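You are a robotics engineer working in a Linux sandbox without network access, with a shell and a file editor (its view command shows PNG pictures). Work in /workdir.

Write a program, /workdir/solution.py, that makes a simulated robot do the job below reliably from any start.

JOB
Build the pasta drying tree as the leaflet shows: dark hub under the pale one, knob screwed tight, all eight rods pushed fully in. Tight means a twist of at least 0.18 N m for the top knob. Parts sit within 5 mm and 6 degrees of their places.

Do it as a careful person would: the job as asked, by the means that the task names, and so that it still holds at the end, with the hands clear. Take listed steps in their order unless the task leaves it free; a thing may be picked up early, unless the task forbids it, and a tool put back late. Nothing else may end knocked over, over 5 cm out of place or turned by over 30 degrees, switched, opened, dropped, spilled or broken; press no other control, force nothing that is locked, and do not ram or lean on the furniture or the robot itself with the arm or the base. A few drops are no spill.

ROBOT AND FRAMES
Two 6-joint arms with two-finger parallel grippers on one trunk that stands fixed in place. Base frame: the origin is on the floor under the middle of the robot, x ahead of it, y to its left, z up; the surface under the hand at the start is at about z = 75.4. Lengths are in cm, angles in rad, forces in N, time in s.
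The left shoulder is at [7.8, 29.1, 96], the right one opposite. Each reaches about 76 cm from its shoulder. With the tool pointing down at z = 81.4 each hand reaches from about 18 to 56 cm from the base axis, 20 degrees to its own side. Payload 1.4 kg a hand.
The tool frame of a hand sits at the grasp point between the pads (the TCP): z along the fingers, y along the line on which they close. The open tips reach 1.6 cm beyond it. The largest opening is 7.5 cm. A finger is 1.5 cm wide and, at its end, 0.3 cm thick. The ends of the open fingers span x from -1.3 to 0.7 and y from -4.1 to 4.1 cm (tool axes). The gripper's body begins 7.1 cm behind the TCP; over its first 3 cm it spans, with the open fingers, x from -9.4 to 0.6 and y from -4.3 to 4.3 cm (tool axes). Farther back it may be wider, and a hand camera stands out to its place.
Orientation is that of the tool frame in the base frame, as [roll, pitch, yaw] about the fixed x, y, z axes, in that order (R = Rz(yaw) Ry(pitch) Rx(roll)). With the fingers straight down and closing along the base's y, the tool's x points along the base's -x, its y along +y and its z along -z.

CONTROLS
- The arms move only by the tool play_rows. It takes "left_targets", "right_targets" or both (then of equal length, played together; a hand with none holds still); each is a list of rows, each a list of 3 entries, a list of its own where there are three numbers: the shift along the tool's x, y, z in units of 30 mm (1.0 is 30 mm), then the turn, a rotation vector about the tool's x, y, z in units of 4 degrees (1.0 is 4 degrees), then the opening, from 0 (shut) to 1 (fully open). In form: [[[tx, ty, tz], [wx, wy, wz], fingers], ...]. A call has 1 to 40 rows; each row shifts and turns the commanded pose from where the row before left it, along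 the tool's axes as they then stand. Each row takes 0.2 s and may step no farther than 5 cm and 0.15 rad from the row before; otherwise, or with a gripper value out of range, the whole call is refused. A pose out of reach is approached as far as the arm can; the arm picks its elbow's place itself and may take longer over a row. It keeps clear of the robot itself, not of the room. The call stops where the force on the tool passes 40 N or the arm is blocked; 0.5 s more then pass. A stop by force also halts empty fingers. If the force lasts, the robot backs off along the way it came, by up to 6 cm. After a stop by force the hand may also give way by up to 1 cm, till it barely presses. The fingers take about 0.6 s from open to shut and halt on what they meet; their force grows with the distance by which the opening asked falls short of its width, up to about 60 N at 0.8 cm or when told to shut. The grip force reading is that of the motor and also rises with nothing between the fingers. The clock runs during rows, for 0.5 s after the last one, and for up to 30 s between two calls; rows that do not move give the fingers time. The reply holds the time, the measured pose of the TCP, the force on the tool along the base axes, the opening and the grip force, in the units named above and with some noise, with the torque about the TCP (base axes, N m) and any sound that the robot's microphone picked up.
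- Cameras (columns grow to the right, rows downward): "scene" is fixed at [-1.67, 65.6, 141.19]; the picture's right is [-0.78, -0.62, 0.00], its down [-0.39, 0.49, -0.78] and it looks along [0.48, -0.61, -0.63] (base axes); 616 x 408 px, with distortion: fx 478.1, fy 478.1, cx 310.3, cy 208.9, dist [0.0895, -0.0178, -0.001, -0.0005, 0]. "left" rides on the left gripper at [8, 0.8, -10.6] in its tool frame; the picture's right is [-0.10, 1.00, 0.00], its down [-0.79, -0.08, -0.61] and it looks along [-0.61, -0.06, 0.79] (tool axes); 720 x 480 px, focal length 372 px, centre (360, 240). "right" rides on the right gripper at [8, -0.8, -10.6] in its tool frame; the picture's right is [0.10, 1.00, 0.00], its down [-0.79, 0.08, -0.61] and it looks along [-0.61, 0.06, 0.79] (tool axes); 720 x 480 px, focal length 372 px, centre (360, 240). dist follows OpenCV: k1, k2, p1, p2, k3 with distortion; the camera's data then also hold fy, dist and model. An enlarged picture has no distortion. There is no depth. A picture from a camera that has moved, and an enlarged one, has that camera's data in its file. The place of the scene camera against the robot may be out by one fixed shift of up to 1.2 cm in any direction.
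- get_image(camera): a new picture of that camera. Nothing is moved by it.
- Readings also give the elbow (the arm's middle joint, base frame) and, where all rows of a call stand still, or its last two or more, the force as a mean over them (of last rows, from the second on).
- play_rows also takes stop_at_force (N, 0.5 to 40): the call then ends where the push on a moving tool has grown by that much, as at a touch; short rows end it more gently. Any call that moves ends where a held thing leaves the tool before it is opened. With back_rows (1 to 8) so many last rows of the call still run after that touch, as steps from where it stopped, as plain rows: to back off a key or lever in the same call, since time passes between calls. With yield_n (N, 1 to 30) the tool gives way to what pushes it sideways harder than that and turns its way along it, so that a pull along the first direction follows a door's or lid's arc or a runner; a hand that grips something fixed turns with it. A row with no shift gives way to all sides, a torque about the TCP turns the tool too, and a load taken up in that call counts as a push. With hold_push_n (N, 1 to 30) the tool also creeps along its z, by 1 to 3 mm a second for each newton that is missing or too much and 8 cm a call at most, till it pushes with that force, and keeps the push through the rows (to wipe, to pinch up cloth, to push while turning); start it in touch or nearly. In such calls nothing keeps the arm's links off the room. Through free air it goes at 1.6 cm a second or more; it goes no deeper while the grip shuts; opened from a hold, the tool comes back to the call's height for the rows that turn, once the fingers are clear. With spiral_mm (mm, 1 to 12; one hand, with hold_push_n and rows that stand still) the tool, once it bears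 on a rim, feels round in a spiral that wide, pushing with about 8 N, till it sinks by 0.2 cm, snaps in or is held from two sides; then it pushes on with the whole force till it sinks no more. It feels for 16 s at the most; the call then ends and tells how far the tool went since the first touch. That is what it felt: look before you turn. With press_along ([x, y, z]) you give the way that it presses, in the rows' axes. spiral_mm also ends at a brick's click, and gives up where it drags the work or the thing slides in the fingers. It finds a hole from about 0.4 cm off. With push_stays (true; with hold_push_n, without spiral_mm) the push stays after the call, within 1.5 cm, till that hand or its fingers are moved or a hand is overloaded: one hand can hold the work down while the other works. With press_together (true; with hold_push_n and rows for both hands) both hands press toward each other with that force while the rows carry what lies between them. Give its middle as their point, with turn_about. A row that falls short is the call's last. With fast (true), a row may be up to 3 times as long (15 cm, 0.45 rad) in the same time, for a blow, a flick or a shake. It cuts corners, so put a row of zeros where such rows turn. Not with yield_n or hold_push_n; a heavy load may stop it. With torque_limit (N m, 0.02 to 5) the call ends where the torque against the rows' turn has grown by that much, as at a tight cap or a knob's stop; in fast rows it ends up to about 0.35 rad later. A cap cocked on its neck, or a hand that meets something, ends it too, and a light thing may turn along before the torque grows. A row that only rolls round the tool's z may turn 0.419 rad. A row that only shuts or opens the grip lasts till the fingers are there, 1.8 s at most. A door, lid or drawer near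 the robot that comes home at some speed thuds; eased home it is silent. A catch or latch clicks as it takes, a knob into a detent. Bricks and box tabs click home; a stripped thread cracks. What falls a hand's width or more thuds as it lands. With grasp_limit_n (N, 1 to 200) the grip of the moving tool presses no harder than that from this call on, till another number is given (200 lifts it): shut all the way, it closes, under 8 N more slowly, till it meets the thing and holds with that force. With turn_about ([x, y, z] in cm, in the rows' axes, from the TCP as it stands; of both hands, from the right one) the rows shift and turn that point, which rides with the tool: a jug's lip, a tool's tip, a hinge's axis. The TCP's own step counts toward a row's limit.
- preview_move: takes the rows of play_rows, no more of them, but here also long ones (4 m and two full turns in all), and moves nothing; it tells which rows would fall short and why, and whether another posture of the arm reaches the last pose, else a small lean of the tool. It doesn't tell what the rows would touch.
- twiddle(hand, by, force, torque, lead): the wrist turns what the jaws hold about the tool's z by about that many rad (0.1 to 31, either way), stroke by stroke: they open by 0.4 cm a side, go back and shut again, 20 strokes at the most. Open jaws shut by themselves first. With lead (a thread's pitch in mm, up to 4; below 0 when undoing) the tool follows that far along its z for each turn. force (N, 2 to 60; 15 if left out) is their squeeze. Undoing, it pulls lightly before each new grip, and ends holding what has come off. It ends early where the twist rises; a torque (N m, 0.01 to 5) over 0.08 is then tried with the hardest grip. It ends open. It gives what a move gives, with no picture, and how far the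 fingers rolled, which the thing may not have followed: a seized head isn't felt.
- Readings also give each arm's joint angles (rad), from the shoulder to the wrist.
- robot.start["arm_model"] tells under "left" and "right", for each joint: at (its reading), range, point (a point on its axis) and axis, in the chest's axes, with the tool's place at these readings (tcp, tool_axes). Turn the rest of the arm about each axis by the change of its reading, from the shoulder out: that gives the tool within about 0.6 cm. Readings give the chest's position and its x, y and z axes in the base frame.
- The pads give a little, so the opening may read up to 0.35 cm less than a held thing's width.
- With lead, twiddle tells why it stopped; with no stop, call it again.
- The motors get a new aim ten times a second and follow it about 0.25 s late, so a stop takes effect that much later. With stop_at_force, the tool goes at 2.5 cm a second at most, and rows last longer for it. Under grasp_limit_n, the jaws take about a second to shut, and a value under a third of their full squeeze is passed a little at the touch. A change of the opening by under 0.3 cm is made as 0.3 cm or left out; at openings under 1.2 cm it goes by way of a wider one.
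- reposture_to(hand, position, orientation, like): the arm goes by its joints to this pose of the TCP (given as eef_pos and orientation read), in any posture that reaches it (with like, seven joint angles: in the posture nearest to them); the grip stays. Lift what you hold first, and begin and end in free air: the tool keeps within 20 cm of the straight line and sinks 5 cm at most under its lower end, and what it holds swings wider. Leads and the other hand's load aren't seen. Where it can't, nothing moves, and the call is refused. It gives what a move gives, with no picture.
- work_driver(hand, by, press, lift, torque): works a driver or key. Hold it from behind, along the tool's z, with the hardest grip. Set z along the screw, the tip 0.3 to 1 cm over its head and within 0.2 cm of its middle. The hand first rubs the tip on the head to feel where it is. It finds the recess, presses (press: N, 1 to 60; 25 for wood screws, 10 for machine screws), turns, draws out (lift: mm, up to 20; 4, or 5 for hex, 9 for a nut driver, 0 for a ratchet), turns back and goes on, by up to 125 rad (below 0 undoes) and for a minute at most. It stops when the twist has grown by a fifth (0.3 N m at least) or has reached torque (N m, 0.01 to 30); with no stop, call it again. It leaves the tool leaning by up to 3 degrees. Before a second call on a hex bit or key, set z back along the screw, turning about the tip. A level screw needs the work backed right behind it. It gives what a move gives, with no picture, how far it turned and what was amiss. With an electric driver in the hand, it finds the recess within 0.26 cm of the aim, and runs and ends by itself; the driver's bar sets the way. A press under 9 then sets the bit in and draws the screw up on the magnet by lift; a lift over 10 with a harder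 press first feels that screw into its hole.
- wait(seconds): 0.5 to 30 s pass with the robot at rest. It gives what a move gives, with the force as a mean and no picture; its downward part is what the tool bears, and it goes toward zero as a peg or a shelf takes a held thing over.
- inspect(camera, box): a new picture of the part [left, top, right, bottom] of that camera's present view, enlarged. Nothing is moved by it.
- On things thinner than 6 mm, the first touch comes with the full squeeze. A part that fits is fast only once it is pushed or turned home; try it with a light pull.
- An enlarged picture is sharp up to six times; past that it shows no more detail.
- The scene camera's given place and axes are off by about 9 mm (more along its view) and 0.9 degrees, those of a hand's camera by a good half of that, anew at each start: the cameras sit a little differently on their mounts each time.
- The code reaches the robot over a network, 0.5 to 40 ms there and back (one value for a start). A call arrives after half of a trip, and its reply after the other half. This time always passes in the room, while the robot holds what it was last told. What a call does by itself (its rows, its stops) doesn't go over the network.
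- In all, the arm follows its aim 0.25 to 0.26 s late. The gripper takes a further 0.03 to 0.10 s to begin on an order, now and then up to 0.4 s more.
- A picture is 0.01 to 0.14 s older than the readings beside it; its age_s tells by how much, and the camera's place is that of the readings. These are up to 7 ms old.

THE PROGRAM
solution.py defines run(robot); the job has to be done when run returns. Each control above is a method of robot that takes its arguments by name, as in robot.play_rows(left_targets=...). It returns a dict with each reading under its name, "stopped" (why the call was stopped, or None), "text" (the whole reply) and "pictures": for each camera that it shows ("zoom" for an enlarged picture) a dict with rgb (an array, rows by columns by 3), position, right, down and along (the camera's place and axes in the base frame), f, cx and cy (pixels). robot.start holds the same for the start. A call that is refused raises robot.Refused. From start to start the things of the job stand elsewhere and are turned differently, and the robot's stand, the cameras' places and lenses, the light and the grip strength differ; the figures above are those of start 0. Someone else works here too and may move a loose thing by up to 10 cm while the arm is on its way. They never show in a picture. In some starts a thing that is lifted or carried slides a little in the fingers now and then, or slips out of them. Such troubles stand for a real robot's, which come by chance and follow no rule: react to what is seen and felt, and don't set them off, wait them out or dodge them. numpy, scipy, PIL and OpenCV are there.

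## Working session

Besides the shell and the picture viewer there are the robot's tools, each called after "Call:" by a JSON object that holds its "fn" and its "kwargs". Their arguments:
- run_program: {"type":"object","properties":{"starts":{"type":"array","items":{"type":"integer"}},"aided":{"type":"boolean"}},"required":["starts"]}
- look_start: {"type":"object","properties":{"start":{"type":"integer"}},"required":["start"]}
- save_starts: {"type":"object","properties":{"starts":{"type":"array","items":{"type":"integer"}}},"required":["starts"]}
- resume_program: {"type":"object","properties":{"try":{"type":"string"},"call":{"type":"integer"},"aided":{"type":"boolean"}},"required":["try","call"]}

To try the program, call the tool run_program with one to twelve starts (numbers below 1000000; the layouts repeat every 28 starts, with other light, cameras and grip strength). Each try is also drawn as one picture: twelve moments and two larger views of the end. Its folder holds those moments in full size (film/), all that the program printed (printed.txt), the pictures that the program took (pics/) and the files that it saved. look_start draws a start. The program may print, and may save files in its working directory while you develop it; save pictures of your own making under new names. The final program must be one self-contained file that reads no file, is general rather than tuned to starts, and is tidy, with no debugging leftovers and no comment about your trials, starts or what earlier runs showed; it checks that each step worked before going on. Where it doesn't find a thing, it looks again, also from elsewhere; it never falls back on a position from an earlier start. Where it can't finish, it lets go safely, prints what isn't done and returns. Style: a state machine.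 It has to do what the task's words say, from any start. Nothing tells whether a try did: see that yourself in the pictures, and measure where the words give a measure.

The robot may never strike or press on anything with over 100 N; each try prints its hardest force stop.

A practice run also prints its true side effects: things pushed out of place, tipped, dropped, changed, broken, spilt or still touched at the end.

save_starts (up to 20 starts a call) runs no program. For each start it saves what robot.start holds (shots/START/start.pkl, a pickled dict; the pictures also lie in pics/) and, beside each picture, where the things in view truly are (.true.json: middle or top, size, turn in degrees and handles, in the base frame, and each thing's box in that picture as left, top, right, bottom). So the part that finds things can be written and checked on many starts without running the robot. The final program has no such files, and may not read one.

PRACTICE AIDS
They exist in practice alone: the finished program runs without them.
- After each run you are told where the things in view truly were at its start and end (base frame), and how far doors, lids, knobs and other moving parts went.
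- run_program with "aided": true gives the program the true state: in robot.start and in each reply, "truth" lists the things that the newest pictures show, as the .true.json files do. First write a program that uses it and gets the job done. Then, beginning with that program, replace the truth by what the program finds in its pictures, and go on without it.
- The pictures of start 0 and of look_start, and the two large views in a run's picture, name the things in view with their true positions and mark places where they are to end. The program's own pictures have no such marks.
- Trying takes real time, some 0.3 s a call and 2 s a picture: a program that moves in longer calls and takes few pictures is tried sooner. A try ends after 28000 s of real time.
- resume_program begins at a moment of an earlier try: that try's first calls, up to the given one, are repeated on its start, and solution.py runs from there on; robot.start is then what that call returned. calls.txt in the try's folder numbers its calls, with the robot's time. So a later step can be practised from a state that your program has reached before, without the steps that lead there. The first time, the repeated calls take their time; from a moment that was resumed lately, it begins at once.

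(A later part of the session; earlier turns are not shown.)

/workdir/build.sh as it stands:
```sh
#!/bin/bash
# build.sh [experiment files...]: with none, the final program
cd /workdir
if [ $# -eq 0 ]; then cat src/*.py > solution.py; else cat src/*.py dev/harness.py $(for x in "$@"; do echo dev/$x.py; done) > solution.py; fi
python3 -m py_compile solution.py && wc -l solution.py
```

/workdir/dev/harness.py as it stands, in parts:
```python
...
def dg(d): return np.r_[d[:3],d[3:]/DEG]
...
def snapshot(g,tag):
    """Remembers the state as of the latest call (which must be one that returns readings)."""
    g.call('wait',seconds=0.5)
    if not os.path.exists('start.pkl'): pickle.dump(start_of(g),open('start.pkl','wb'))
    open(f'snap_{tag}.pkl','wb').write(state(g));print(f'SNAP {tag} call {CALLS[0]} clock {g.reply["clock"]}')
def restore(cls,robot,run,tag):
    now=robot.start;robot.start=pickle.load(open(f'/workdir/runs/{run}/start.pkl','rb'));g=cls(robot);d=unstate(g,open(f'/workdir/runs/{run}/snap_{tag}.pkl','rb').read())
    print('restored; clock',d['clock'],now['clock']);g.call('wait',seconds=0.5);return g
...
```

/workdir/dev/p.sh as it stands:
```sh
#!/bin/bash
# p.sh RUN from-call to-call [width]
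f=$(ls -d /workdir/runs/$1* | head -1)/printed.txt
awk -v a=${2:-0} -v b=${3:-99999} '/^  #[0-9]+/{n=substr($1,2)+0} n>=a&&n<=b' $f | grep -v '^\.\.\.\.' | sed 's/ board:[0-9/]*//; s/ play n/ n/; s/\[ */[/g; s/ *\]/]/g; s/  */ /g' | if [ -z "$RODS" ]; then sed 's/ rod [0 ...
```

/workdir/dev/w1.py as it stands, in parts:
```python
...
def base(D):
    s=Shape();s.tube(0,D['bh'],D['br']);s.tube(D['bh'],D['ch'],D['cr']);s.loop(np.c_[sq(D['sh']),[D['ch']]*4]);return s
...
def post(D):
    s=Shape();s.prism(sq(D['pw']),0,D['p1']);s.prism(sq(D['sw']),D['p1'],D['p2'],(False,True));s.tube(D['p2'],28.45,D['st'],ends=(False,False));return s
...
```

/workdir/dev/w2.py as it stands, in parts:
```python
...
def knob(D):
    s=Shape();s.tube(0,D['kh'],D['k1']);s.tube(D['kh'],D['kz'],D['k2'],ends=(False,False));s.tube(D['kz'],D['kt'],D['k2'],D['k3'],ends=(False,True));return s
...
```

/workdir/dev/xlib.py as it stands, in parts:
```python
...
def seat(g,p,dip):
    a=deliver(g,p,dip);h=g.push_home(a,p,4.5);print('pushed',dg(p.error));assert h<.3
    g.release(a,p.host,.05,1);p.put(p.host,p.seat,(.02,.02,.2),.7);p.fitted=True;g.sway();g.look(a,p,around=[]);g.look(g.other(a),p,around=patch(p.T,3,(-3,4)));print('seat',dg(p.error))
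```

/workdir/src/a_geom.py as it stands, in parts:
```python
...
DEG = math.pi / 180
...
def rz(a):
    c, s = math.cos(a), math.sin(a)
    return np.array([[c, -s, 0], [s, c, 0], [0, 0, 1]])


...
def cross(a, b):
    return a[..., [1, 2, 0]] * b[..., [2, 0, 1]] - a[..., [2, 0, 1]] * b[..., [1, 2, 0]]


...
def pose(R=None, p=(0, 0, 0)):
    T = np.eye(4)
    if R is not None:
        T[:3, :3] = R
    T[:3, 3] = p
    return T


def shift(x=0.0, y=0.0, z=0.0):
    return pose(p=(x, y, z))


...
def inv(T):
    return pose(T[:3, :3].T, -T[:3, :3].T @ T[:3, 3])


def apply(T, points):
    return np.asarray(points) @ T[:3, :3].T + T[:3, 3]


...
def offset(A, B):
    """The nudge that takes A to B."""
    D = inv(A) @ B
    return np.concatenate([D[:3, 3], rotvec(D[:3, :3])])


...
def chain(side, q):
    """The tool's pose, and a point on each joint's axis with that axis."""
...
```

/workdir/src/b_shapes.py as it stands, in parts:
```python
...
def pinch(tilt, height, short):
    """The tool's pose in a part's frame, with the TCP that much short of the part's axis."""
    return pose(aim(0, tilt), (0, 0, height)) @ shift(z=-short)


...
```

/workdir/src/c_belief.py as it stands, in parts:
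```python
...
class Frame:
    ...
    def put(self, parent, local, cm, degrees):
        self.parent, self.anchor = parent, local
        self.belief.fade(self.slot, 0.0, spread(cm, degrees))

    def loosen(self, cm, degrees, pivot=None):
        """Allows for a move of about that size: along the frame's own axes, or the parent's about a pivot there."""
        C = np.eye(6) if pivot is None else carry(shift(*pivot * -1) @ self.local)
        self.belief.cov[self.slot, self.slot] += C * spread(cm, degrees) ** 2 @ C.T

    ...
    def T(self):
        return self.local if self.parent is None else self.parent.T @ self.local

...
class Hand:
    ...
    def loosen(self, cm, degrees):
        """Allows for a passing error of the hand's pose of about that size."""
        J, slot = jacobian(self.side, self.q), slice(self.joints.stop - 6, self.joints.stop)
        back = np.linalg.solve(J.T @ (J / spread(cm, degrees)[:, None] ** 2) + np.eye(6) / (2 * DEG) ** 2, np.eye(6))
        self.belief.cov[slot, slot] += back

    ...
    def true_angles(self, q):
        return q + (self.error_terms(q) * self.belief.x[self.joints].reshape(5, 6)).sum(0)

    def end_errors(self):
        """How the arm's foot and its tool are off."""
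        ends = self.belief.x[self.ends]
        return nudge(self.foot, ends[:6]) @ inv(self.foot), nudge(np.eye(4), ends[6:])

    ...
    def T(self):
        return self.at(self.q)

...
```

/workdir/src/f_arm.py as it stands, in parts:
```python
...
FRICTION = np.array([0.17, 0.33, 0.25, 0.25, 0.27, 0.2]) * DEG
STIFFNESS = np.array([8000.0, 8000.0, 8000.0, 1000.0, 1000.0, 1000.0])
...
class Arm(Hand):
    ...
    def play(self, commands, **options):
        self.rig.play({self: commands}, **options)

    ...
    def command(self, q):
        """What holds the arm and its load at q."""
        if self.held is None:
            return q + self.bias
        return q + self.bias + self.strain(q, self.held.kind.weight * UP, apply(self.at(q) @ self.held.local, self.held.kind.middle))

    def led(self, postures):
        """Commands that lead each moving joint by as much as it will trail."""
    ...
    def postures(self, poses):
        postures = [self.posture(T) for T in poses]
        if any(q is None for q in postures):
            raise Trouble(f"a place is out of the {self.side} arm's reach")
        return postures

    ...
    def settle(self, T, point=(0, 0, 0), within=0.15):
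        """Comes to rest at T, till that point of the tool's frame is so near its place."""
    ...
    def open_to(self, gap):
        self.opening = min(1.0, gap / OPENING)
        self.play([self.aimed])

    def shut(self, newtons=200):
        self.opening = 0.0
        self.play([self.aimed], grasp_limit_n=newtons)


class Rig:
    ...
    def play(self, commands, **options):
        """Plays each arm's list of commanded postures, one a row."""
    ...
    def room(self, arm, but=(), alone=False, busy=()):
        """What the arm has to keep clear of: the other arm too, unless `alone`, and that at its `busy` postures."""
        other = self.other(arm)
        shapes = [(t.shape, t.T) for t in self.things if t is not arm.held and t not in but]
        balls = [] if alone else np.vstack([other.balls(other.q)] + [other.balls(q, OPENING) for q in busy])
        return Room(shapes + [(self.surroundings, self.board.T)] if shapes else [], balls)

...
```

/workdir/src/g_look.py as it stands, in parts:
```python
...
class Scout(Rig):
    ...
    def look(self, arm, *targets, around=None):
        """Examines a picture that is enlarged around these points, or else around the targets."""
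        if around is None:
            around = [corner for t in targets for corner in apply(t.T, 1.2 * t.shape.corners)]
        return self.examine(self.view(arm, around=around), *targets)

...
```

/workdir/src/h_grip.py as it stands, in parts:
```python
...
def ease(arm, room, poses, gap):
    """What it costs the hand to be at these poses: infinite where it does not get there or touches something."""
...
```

```bash
cd /workdir && dev/p.sh 018_start18 0 160 230; dev/p.sh 018_start18 | grep -E "TRUTH|stroke|SNAP|az lag"
```

```text
restored; clock 226.8 226.8
 #131 t228.0 L wait n0 p[36.48 12.28 110.11] lag[0.49 0.3 -0.76 0.61 0.1 -0.09] F[0. 1.1 0.7] M[0.07 0.06 0.05] g7.45 0 {'seconds': 0.5} 
 #131 t228.0 R wait n0 p[42.15 3.39 107.3] lag[0.17 1.02 1.67 1.93 0.17 0.09] F[-0.5 0.5 5.6] M[-0.17 0.14 0.02] g3.08 60 {'seconds': 0.5} 
 #132 t228.7 R n1 p[42.2 3.35 107.39] lag[0.12 -0.15 0.23 -0.16 0.04 -0.1] F[-2.7 -1. -1.7] M[-0.04 0.03 -0.07] g3.08 60 
 #133 t231.6 L n12 p[25.89 31.59 100.53] lag[-0.06 0.09 -0.56 0.45 0.24 0.2] F[-2.8 -0.4 -2.8] M[-0.02 -0.07 -0.06] g7.45 0 
 #134 t232.6 R n1 p[42.16 3.4 107.4] lag[0.05 -0.14 0.24 -0.16 0.05 -0.09] F[-0.1 0.7 0.] M[0.03 -0.01 0.] g5.08 0 
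 #135 look right f372 hand[-0.03 0.08 -0.02 -0.19 -0.06 -0.06] dark hub:58/71 pale hub:81/103 knob:29/42 | knob(NO)[0. 0.01 -0.03 -0.13 0.54 -0.25]
 TRUTH [('top ', [43.0, 3.0, 107.1], 60.0, 0)]
[0.02 -0.07 0.51 0.22 0.12 0.06]
left [(40, -5), (46, -5), (52, -5), (58, -5), (64, -5), (70, -5), (76, -5), (82, -5), (88, -5), (94, -5)]
right [(40, 70), (46, 95), (52, 110), (58, 120), (64, 125), (70, 130), (76, 115), (82, 105), (88, 100), (94, 100)]
70 [107.41879809237184, 102.41879809237184, 97.41879809237184, 92.41879809237184, 87.41879809237184, 82.41879809237184, 77.41879809237184, 72.41879809237184, 67.41879809237184, 62.418798092371844, 57.418798092371844, 52.4187980923
 #136 t235.3 R n3 p[40.6 1.76 109.31] lag[-0.03 -0.24 -0.19 0.85 -0.17 -0.24] F[2.6 3.3 1.9] M[0.01 -0.04 -0.03] g5.08 0 
 #137 t239.7 R n19 p[40.16 1.71 108.61] lag[0.23 0. 0.8 -0.34 0.19 0.23] F[-2.2 -3.9 -1.4] M[0.01 -0.05 0.07] g5.08 0 
 #138 look right f372 hand[0.01 -0.12 -0.03 0.12 0. -0.17] post:4/4 dark hub:37/45 pale hub:64/73 knob:43/51 | knob[-0.06 0.17 -0.01 1.33 -0.92 -0.06]
 #139 t241.0 R n3 p[42.23 3.61 107.18] lag[0.35 -0.18 -0.06 -0.07 0.55 0.56] F[-2. -3.3 -1.1] M[-0.07 0.05 0.04] g5.08 0 
 #140 t244.2 R n13 p[42.5 3.49 107.24] lag[-0.23 0.33 -0.34 0.34 -0.51 -0.33] F[-10.7 -0.9 -5.5] M[-0.07 -0.1 -0.07] g5.08 0 
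 #141 t247.7 R n15 p[42.81 3.41 107.31] lag[0.1 -0.55 0.75 -0.15 -0.01 0.03] F[4.7 0.3 4.3] M[-0.03 0.06 0.02] g5.08 0 
 #142 t250.3 R n1 p[42.73 3.39 107.33] lag[0.08 -0.67 1.07 -0.71 0. 0.11] F[-3.2 -1.2 0.4] M[0.08 0.04 0.05] g3.15 8 {'grasp_limit_n': 8} 
 #143 t256.1 R n26 p[41.85 4.06 107.25] lag[0.24 1.48 -1.3 2.72 -0.37 1.09] F[-1.1 -5.5 0.8] M[0.05 -0.03 0.03] g3.15 7 
 az lag [-0.12 0.06 -0. 0.57 -0.12 0.03]
 #144 t256.8 R n1 p[41.91 4. 107.31] lag[0.16 0.15 -0.37 1.02 0.05 0.71] F[1.4 7.7 3.4] M[-0.05 0.05 -0.03] g3.15 7 
 #145 t258.1 R n1 p[41.93 4.02 107.29] lag[0.16 0.05 -0.27 1. 0.05 0.72] F[-0.1 -0.3 0.1] M[-0.03 -0.01 0.] g5.05 0 
 #146 look right f372 hand[0.13 0.04 -0.03 -0.38 0.02 -0.72] dark hub:62/81 pale hub:95/117 knob:27/41 | knob[0.02 -0.08 -0.03 -0.04 -0.04 -0.95]
 TRUTH [('squa', [43.0, 3.0, 92.0], -92.0, 0), ('top ', [43.0, 3.0, 107.1], -59.0, 0), ('marb', [43.0, 3.0, 78.9], -90.0, 0)]
 stroke 0 [0.03 -0.04 0.37 0.84 -0.79 0.07]
 #147 t264.4 R n24 p[42.34 3.42 107.34] lag[-0.3 0.01 0.33 -0.13 -0.16 -0.21] F[-8.3 -2.6 -5.4] M[0.05 -0.03 0.05] g5.05 0 
 #148 t267.9 R n15 p[42.55 3.26 107.22] lag[0.2 -0.55 0.85 -0.57 0.1 0.21] F[-9. -0.7 -3.6] M[-0.05 -0.03 -0.07] g5.05 0 
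 #149 t269.9 R n1 p[42.51 3.32 107.12] lag[0.11 -0.58 0.71 -0.48 0.11 0.4] F[-2.6 0.3 0.3] M[0.07 -0.02 0.03] g3.15 11 {'grasp_limit_n': 8} 
 #150 t275.6 R n26 p[41.77 4.05 107.2] lag[0.24 1.11 -0.59 1.98 -0.73 0.95] F[-1.2 -3.3 0.1] M[0. -0.02 0.03] g3.15 11 
 az lag [-0.03 0.03 0.04 0.36 0.13 -0.06]
 #151 t276.3 R n1 p[41.82 3.98 107.27] lag[0.19 0.2 -0.55 1.19 -0.12 0.95] F[1.3 5.1 1.8] M[-0.08 0.02 -0.04] g3.15 12 
 #152 t278.1 R n1 p[41.88 3.94 107.24] lag[0.26 0.12 -0.52 1.2 -0.21 0.93] F[0.4 0.6 -0.3] M[0. -0.02 0.] g5.15 0 
 #153 look right f372 hand[0.16 0.03 -0.01 -0.23 0.16 -0.46] dark hub:66/87 pale hub:95/119 knob:25/36 | knob[0.03 -0.04 0.11 -0.01 -0.18 -0.55]
 TRUTH [('squa', [43.0, 3.0, 92.0], -92.0, 0), ('top ', [43.0, 3.0, 107.0], -178.0, 0), ('marb', [43.0, 3.0, 78.9], -90.0, 0)]
 stroke 1 [0.04 -0.03 0.32 0.56 -0.71 0.06]
 #154 t284.3 R n24 p[42.4 3.29 107.02] lag[-0.07 0.3 -0.66 0.67 -0.35 -0.35] F[-11.8 -1. -6.6] M[0. -0.02 -0.01] g5.15 0 
 #155 t287.9 R n15 p[42.47 3.35 107.15] lag[0.16 -0.59 0.84 -0.52 0.17 0.44] F[2.4 0.4 1.8] M[-0.05 0.03 -0.02] g5.15 0 
 #156 t289.8 R n1 p[42.42 3.35 106.95] lag[0.14 -0.65 0.54 -0.4 0.23 0.31] F[-1.3 0.4 0.1] M[0.08 -0.02 0.02] g3.15 6 {'grasp_limit_n': 8} 
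 #157 t295.5 R n26 p[41.76 4.09 107.12] lag[0.28 0.55 0.31 0.98 -0.55 0.65] F[-0.6 -5.1 0.] M[-0.01 -0.08 0.02] g3.15 6 
 az lag [-0.06 -0.02 0.01 0.22 -0.1 -0.11]
 #158 t296.2 R n1 p[41.82 4.03 107.13] lag[0.19 -0.15 -0.04 0.56 -0.15 0.64] F[0.3 -1.5 -0.5] M[0. 0.01 0.03] g3.15 6 
 #159 t297.1 R n1 p[41.82 3.97 107.11] lag[0.21 -0.17 -0.03 0.35 -0.23 0.41] F[0.2 -1.7 -1.2] M[0.02 0.01 0.04] g5.15 0 
 #160 look right f372 hand[0.13 -0.01 -0.03 -0.19 0.18 -0.49] dark hub:63/88 pale hub:99/126 knob:26/36 | knob[0.06 -0.01 0.12 0.18 -0.2 -0.47]
 TRUTH [('squa', [43.0, 3.0, 92.0], -92.0, 0), ('top ', [43.0, 3.0, 107.0], 63.0, 0), ('marb', [43.0, 3.0, 78.9], -90.0, 0)]
 stroke 2 [0.04 -0.03 0.32 0.42 -0.61 0.06]
 TRUTH [('top ', [43.0, 3.0, 107.1], 60.0, 0)]
 az lag [-0.12 0.06 -0. 0.57 -0.12 0.03]
 TRUTH [('squa', [43.0, 3.0, 92.0], -92.0, 0), ('top ', [43.0, 3.0, 107.1], -59.0, 0), ('marb', [43.0, 3.0, 78.9], -90.0, 0)]
 stroke 0 [0.03 -0.04 0.37 0.84 -0.79 0.07]
 az lag [-0.03 0.03 0.04 0.36 0.13 -0.06]
 TRUTH [('squa', [43.0, 3.0, 92.0], -92.0, 0), ('top ', [43.0, 3.0, 107.0], -178.0, 0), ('marb', [43.0, 3.0, 78.9], -90.0, 0)]
 stroke 1 [0.04 -0.03 0.32 0.56 -0.71 0.06]
 az lag [-0.06 -0.02 0.01 0.22 -0.1 -0.11]
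 TRUTH [('squa', [43.0, 3.0, 92.0], -92.0, 0), ('top ', [43.0, 3.0, 107.0], 63.0, 0), ('marb', [43.0, 3.0, 78.9], -90.0, 0)]
 stroke 2 [0.04 -0.03 0.32 0.42 -0.61 0.06]
 az lag [0.08 0.01 0.04 0.16 0.06 -0.12]
 TRUTH [('squa', [43.0, 3.0, 92.0], -92.0, 0), ('top ', [43.0, 3.0, 107.0], -57.0, 0), ('marb', [43.0, 3.0, 78.9], -90.0, 0)]
 stroke 3 [0.04 -0.03 0.27 0.31 -0.55 0.06]
SNAP s3 call 169 clock 323.2
 az lag [0.16 0.1 0.01 0.51 0.45 -0.17]
 TRUTH [('squa', [43.0, 3.0, 92.0], -91.0, 0), ('top ', [43.0, 3.0, 106.9], -176.0, 0), ('marb', [43.0, 3.0, 78.9], -90.0, 0)]
 stroke 4 [0.05 -0.03 0.26 0.29 -0.41 0.06]
 az lag [0.13 -0.01 -0.02 0.23 -0.12 -0.32]
 TRUTH [('squa', [43.0, 3.0, 92.0], -91.0, 0), ('top ', [43.0, 3.0, 106.9], 65.0, 0), ('marb', [43.0, 3.0, 78.9], -90.0, 0)]
 stroke 5 [0.05 -0.03 0.2 0.2 -0.36 0.06]
 az lag [0.26 0.07 0.06 0.4 0.33 -0.23]
 TRUTH [('squa', [43.0, 3.0, 92.0], -91.0, 0), ('top ', [43.0, 3.0, 106.9], -55.0, 0), ('marb', [43.0, 3.0, 78.9], -90.0, 0)]
 stroke 6 [0.06 -0.02 0.18 0.12 -0.3 0.06]
 az lag [0.26 0.04 0.09 0.42 0.13 -0.73]
 TRUTH [('squa', [43.0, 3.0, 92.0], -91.0, 0), ('top ', [43.0, 3.0, 106.8], -175.0, 0), ('marb', [43.0, 3.0, 78.9], -90.0, 0)]
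 stroke 7 [0.06 -0.02 0.14 0.03 -0.23 0.06]
SNAP s7 call 198 clock 402.6
 az lag [0.18 0.08 0.08 0.35 0.11 -0.07]
 TRUTH [('squa', [43.0, 3.0, 92.0], -91.0, 0), ('top ', [43.0, 3.0, 106.8], 65.0, 0), ('marb', [43.0, 3.0, 78.9], -90.0, 0)]
 stroke 8 [0.06 -0.02 0.11 -0.04 -0.17 0.06]
 az lag [0.35 0.11 -0. -0.01 0.78 -0.27]
 TRUTH [('squa', [43.0, 3.0, 92.0], -91.0, 0), ('top ', [43.0, 3.0, 106.8], -55.0, 0), ('marb', [43.0, 3.0, 78.9], -90.0, 0)]
 stroke 9 [0.07 -0.02 0.07 -0.1 -0.1 0.06]
 az lag [0.06 0.08 0. 0.23 0.5 0.09]
 TRUTH [('squa', [43.0, 3.0, 92.0], -91.0, 0), ('top ', [43.0, 3.0, 106.7], -174.0, 0), ('marb', [43.0, 3.0, 78.9], -90.0, 0)]
 stroke 10 [0.07 -0.02 0.05 -0.14 -0.05 0.06]
 az lag [0.11 0.08 0.03 0.3 -0.26 0.29]
 TRUTH [('squa', [43.0, 3.0, 92.0], -92.0, 0), ('top ', [43.0, 3.0, 106.7], 65.0, 0), ('marb', [43.0, 3.0, 78.9], -90.0, 0)]
 stroke 11 [0.07 -0.02 0.01 -0.15 -0.03 0.06]
SNAP s11 call 227 clock 481.1
 az lag [0.12 0.08 0.09 0.65 0.08 -0.07]
 TRUTH [('squa', [43.0, 3.0, 92.0], -92.0, 0), ('top ', [43.0, 3.0, 106.7], -53.0, 0), ('marb', [43.0, 3.0, 78.9], -90.0, 0)]
 stroke 12 [0.07 -0.02 -0.01 -0.19 0.02 0.06]
 az lag [0.11 0.05 0.05 0.33 0.31 -0.1]
 TRUTH [('squa', [43.0, 3.0, 92.0], -92.0, 0), ('top ', [43.0, 3.0, 106.6], -173.0, 0), ('marb', [43.0, 3.0, 78.9], -90.0, 0)]
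 stroke 13 [0.08 -0.02 -0.05 -0.21 0.06 0.06]
 az lag [0.21 0.02 0.08 0.16 0.33 0.07]
 TRUTH [('squa', [43.0, 3.0, 92.0], -92.0, 0), ('top ', [43.0, 3.0, 106.6], 67.0, 0), ('marb', [43.0, 3.0, 78.9], -90.0, 0)]
 stroke 14 [0.08 -0.02 -0.08 -0.24 0.12 0.06]
 az lag [0.28 0.07 -0.03 0.09 0.54 0.08]
 TRUTH [('squa', [43.0, 3.0, 92.0], -91.0, 0), ('top ', [43.0, 3.0, 106.6], -53.0, 0), ('marb', [43.0, 3.0, 78.9], -90.0, 0)]
 stroke 15 [0.08 -0.02 -0.12 -0.28 0.17 0.06]
SNAP s15 call 256 clock 558.9
SNAP down call 257 clock 559.9
```

View /workdir/runs/018_start18/film.png

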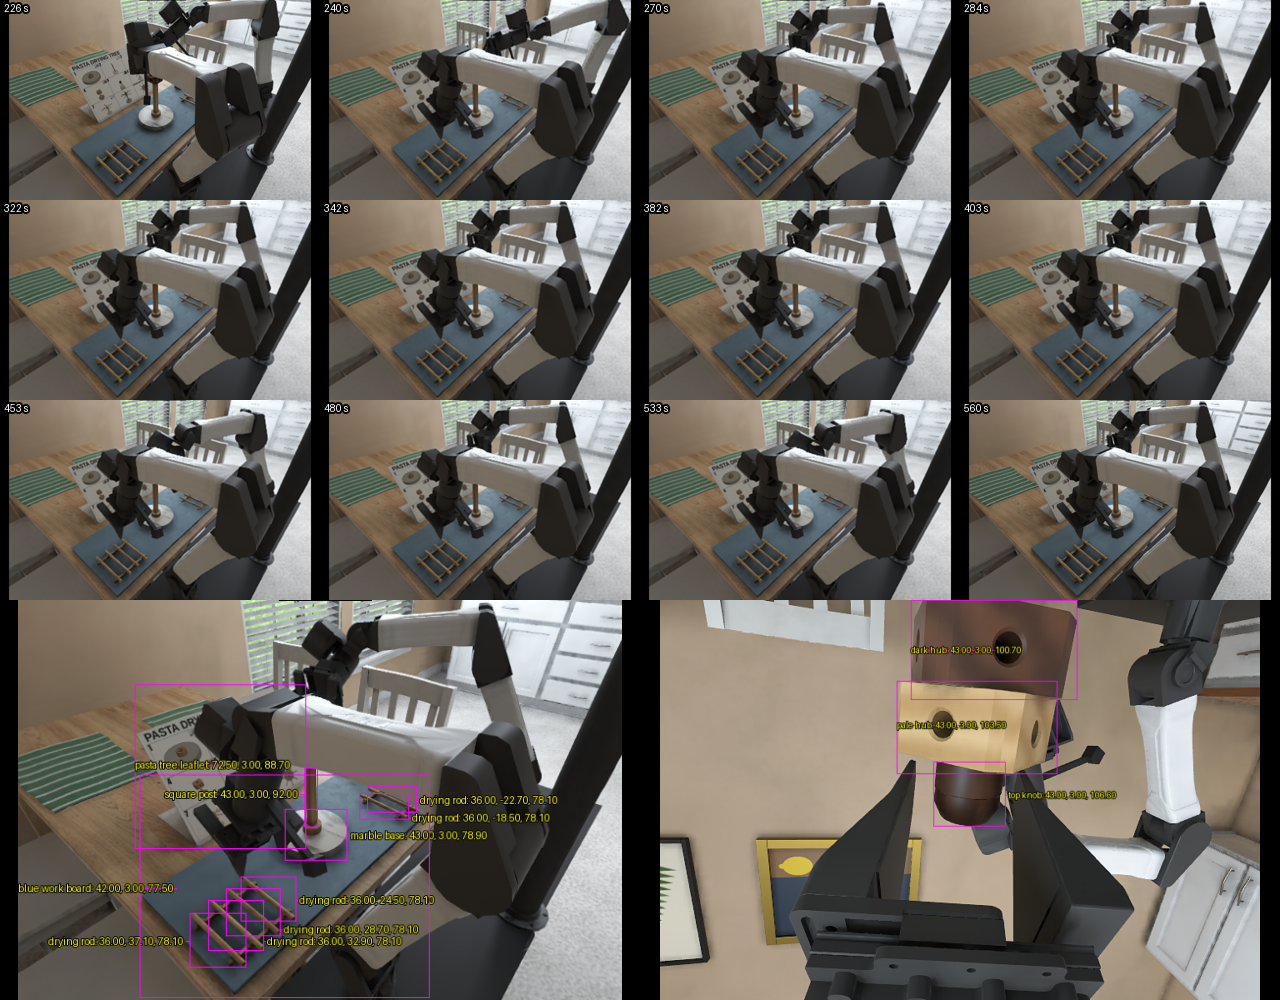

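```bash
cd /workdir
cat > dev/xk.py <<'E'
def tr(g,*names): print('   TRUTH',[(t['name'][:4],t['centre'],t['yaw'],t['tilt']) for t in g.robot.all if any(n in t['name'] for n in names)])
def arc(g,a,tilt,h=0.3):
    axis=g.post.T@g.knob.seat@shift(z=h);room=g.room(a,but=[g.knob]);ahead=math.atan2(*apply(inv(axis),a.foot[:3,3])[1::-1])/DEG+180
    runs=[]
    for ok,grp in itertools.groupby([ahead+d for d in range(130,-131,-5)],lambda az:ease(a,room,[axis@pose(rz(az*DEG))@pinch(tilt,0,.6)],5.1)<1.2):
        if ok: runs.append(list(grp))
    return max(runs,key=len,default=[])
def wrench(a,point,sign=0):
    _,points,axes=chain(a.side,a.true_angles(a.q));J=np.c_[cross(axes,point-apply(a.end_errors()[0],points)),axes]
    return np.linalg.solve(J,STIFFNESS*(a.aimed-a.q-sign*FRICTION))
E
cat > dev/x6.py <<'E'
def experiment(robot):
    g=restore(Fitter,robot,'018_start18','down');k=g.knob;a=g.right
    print([t for t in robot.all if 'knob' in t['name']] if hasattr(robot,'all') and isinstance(robot.__dict__.get('all'),list) else None)
    tilt=70;az=arc(g,a,tilt)[1:-1]
    k.put(g.post,k.seat,.03,.5*k.kind.turns)
    pose_at=lambda z:g.post.T@k.seat@pose(rz(z*DEG))@pinch(tilt,0.2,.6)
    for i,N in enumerate((8,8,8,8,14,22,35,60)):
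        a.settle(pose_at(az[0]),within=.3);a.shut(N)
        for j in range(1,len(az)-2,3):
            q0=a.q.copy();Q=a.postures([pose_at(z) for z in az[j:j+3]]);C=a.led(Q)
            a.play(C+[C[-1]]);print('    N',N,'az',round(az[j+2]),'W',wrench(a,k.T[:3,3],np.sign(Q[-1]-Q[-2])),'lag',dg(offset(a.T,pose_at(az[j+2]))));tr(g,'knob','base','post')
        a.play([a.command(a.q)]);a.open_to(5.1);g.base.loosen((.1,.1,0),(0,0,3));g.look(a,g.hubs[1],around=[]);tr(g,'knob','base','post');print('  stroke',i,dg(k.error))
        print([t for t in robot.all if 'knob' in t['name']])
        a.play(a.led(a.postures([pose_at(z) for z in az[j+1::-1]])))
        snapshot(g,f's{i}')
E
./build.sh xlib xk x6
```

```text
1835 solution.py
```

Call:
{"fn": "resume_program", "kwargs": {"try": "018_start18", "call": 257, "aided": true}}

```text
start 18: the program ran to its end; ended at 773 s after 123 calls; force stops 0; side effects: none; picture: runs/019_start18/film.png
truly, at the start (base frame, cm): square post middle [52.0, -29.0, 90.8], turned -90.0 degrees; dark hub middle [52.0, 26.0, 78.0], turned -90.0 degrees; drying rod middle [36.0, 24.5, 78.1], turned 0.0 degrees; drying rod middle [36.0, 28.7, 78.1], turned 0.0 degrees; drying rod middle [36.0, 32.9, 78.1], turned 0.0 degrees; drying rod middle [36.0, 37.1, 78.1], turned 0.0 degrees; pale hub middle [52.0, 35.5, 78.0], turned -90.0 degrees; drying rod middle [36.0, -18.5, 78.1], turned 0.0 degrees; drying rod middle [36.0, -22.7, 78.1], turned 0.0 degrees; drying rod middle [36.0, -26.9, 78.1], turned 0.0 degrees; drying rod middle [36.0, -31.1, 78.1], turned 0.0 degrees; top knob middle [49.4, -22.2, 78.2], turned -14.0 degrees; marble base middle [43.0, 3.0, 78.9], turned -90.0 degrees; blue work board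 middle [42.0, 3.0, 77.5], turned -90.0 degrees
truly, at the end (base frame, cm): square post middle [42.4, 4.3, 92.0], turned -152.0 degrees; dark hub middle [42.4, 4.3, 100.7], turned -152.0 degrees; drying rod middle [36.0, 24.5, 78.1], turned 0.0 degrees; drying rod middle [36.0, 28.7, 78.1], turned 0.0 degrees; drying rod middle [36.0, 32.9, 78.1], turned 0.0 degrees; drying rod middle [36.0, 37.1, 78.1], turned 0.0 degrees; pale hub middle [42.4, 4.3, 103.5], turned 163.0 degrees; drying rod middle [36.0, -18.5, 78.1], turned 0.0 degrees; drying rod middle [36.0, -22.7, 78.1], turned 0.0 degrees; top knob middle [42.4, 4.3, 106.5], turned -31.0 degrees; marble base middle [42.4, 4.3, 78.9], turned -152.0 degrees; blue work board middle [42.0, 3.0, 77.5], turned -90.0 degrees; pasta tree leaflet middle [72.5, 3.0, 88.7], turned -90.0 degrees
0.   -0.02 -0.04] g5.12 0 {'seconds': 0.5}  
SNAP s7 call 380 clock 773.4
.........................................................................................................................................................................................................................................................................................................................................................................................................................................................................................................................................................................................................................................................................................................................................................................................................................................................................................................................................................................................................................................................................................................................................................................................................................................................................................................................................................................................................................................................................................................................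.......................................................................................................................................................................................................................................................................................................................................................................................................................................................................................................................................................................................................................................................................................................................................................................................................................................................................................................................................................................
wall 878 cpu 7 calls 380
```

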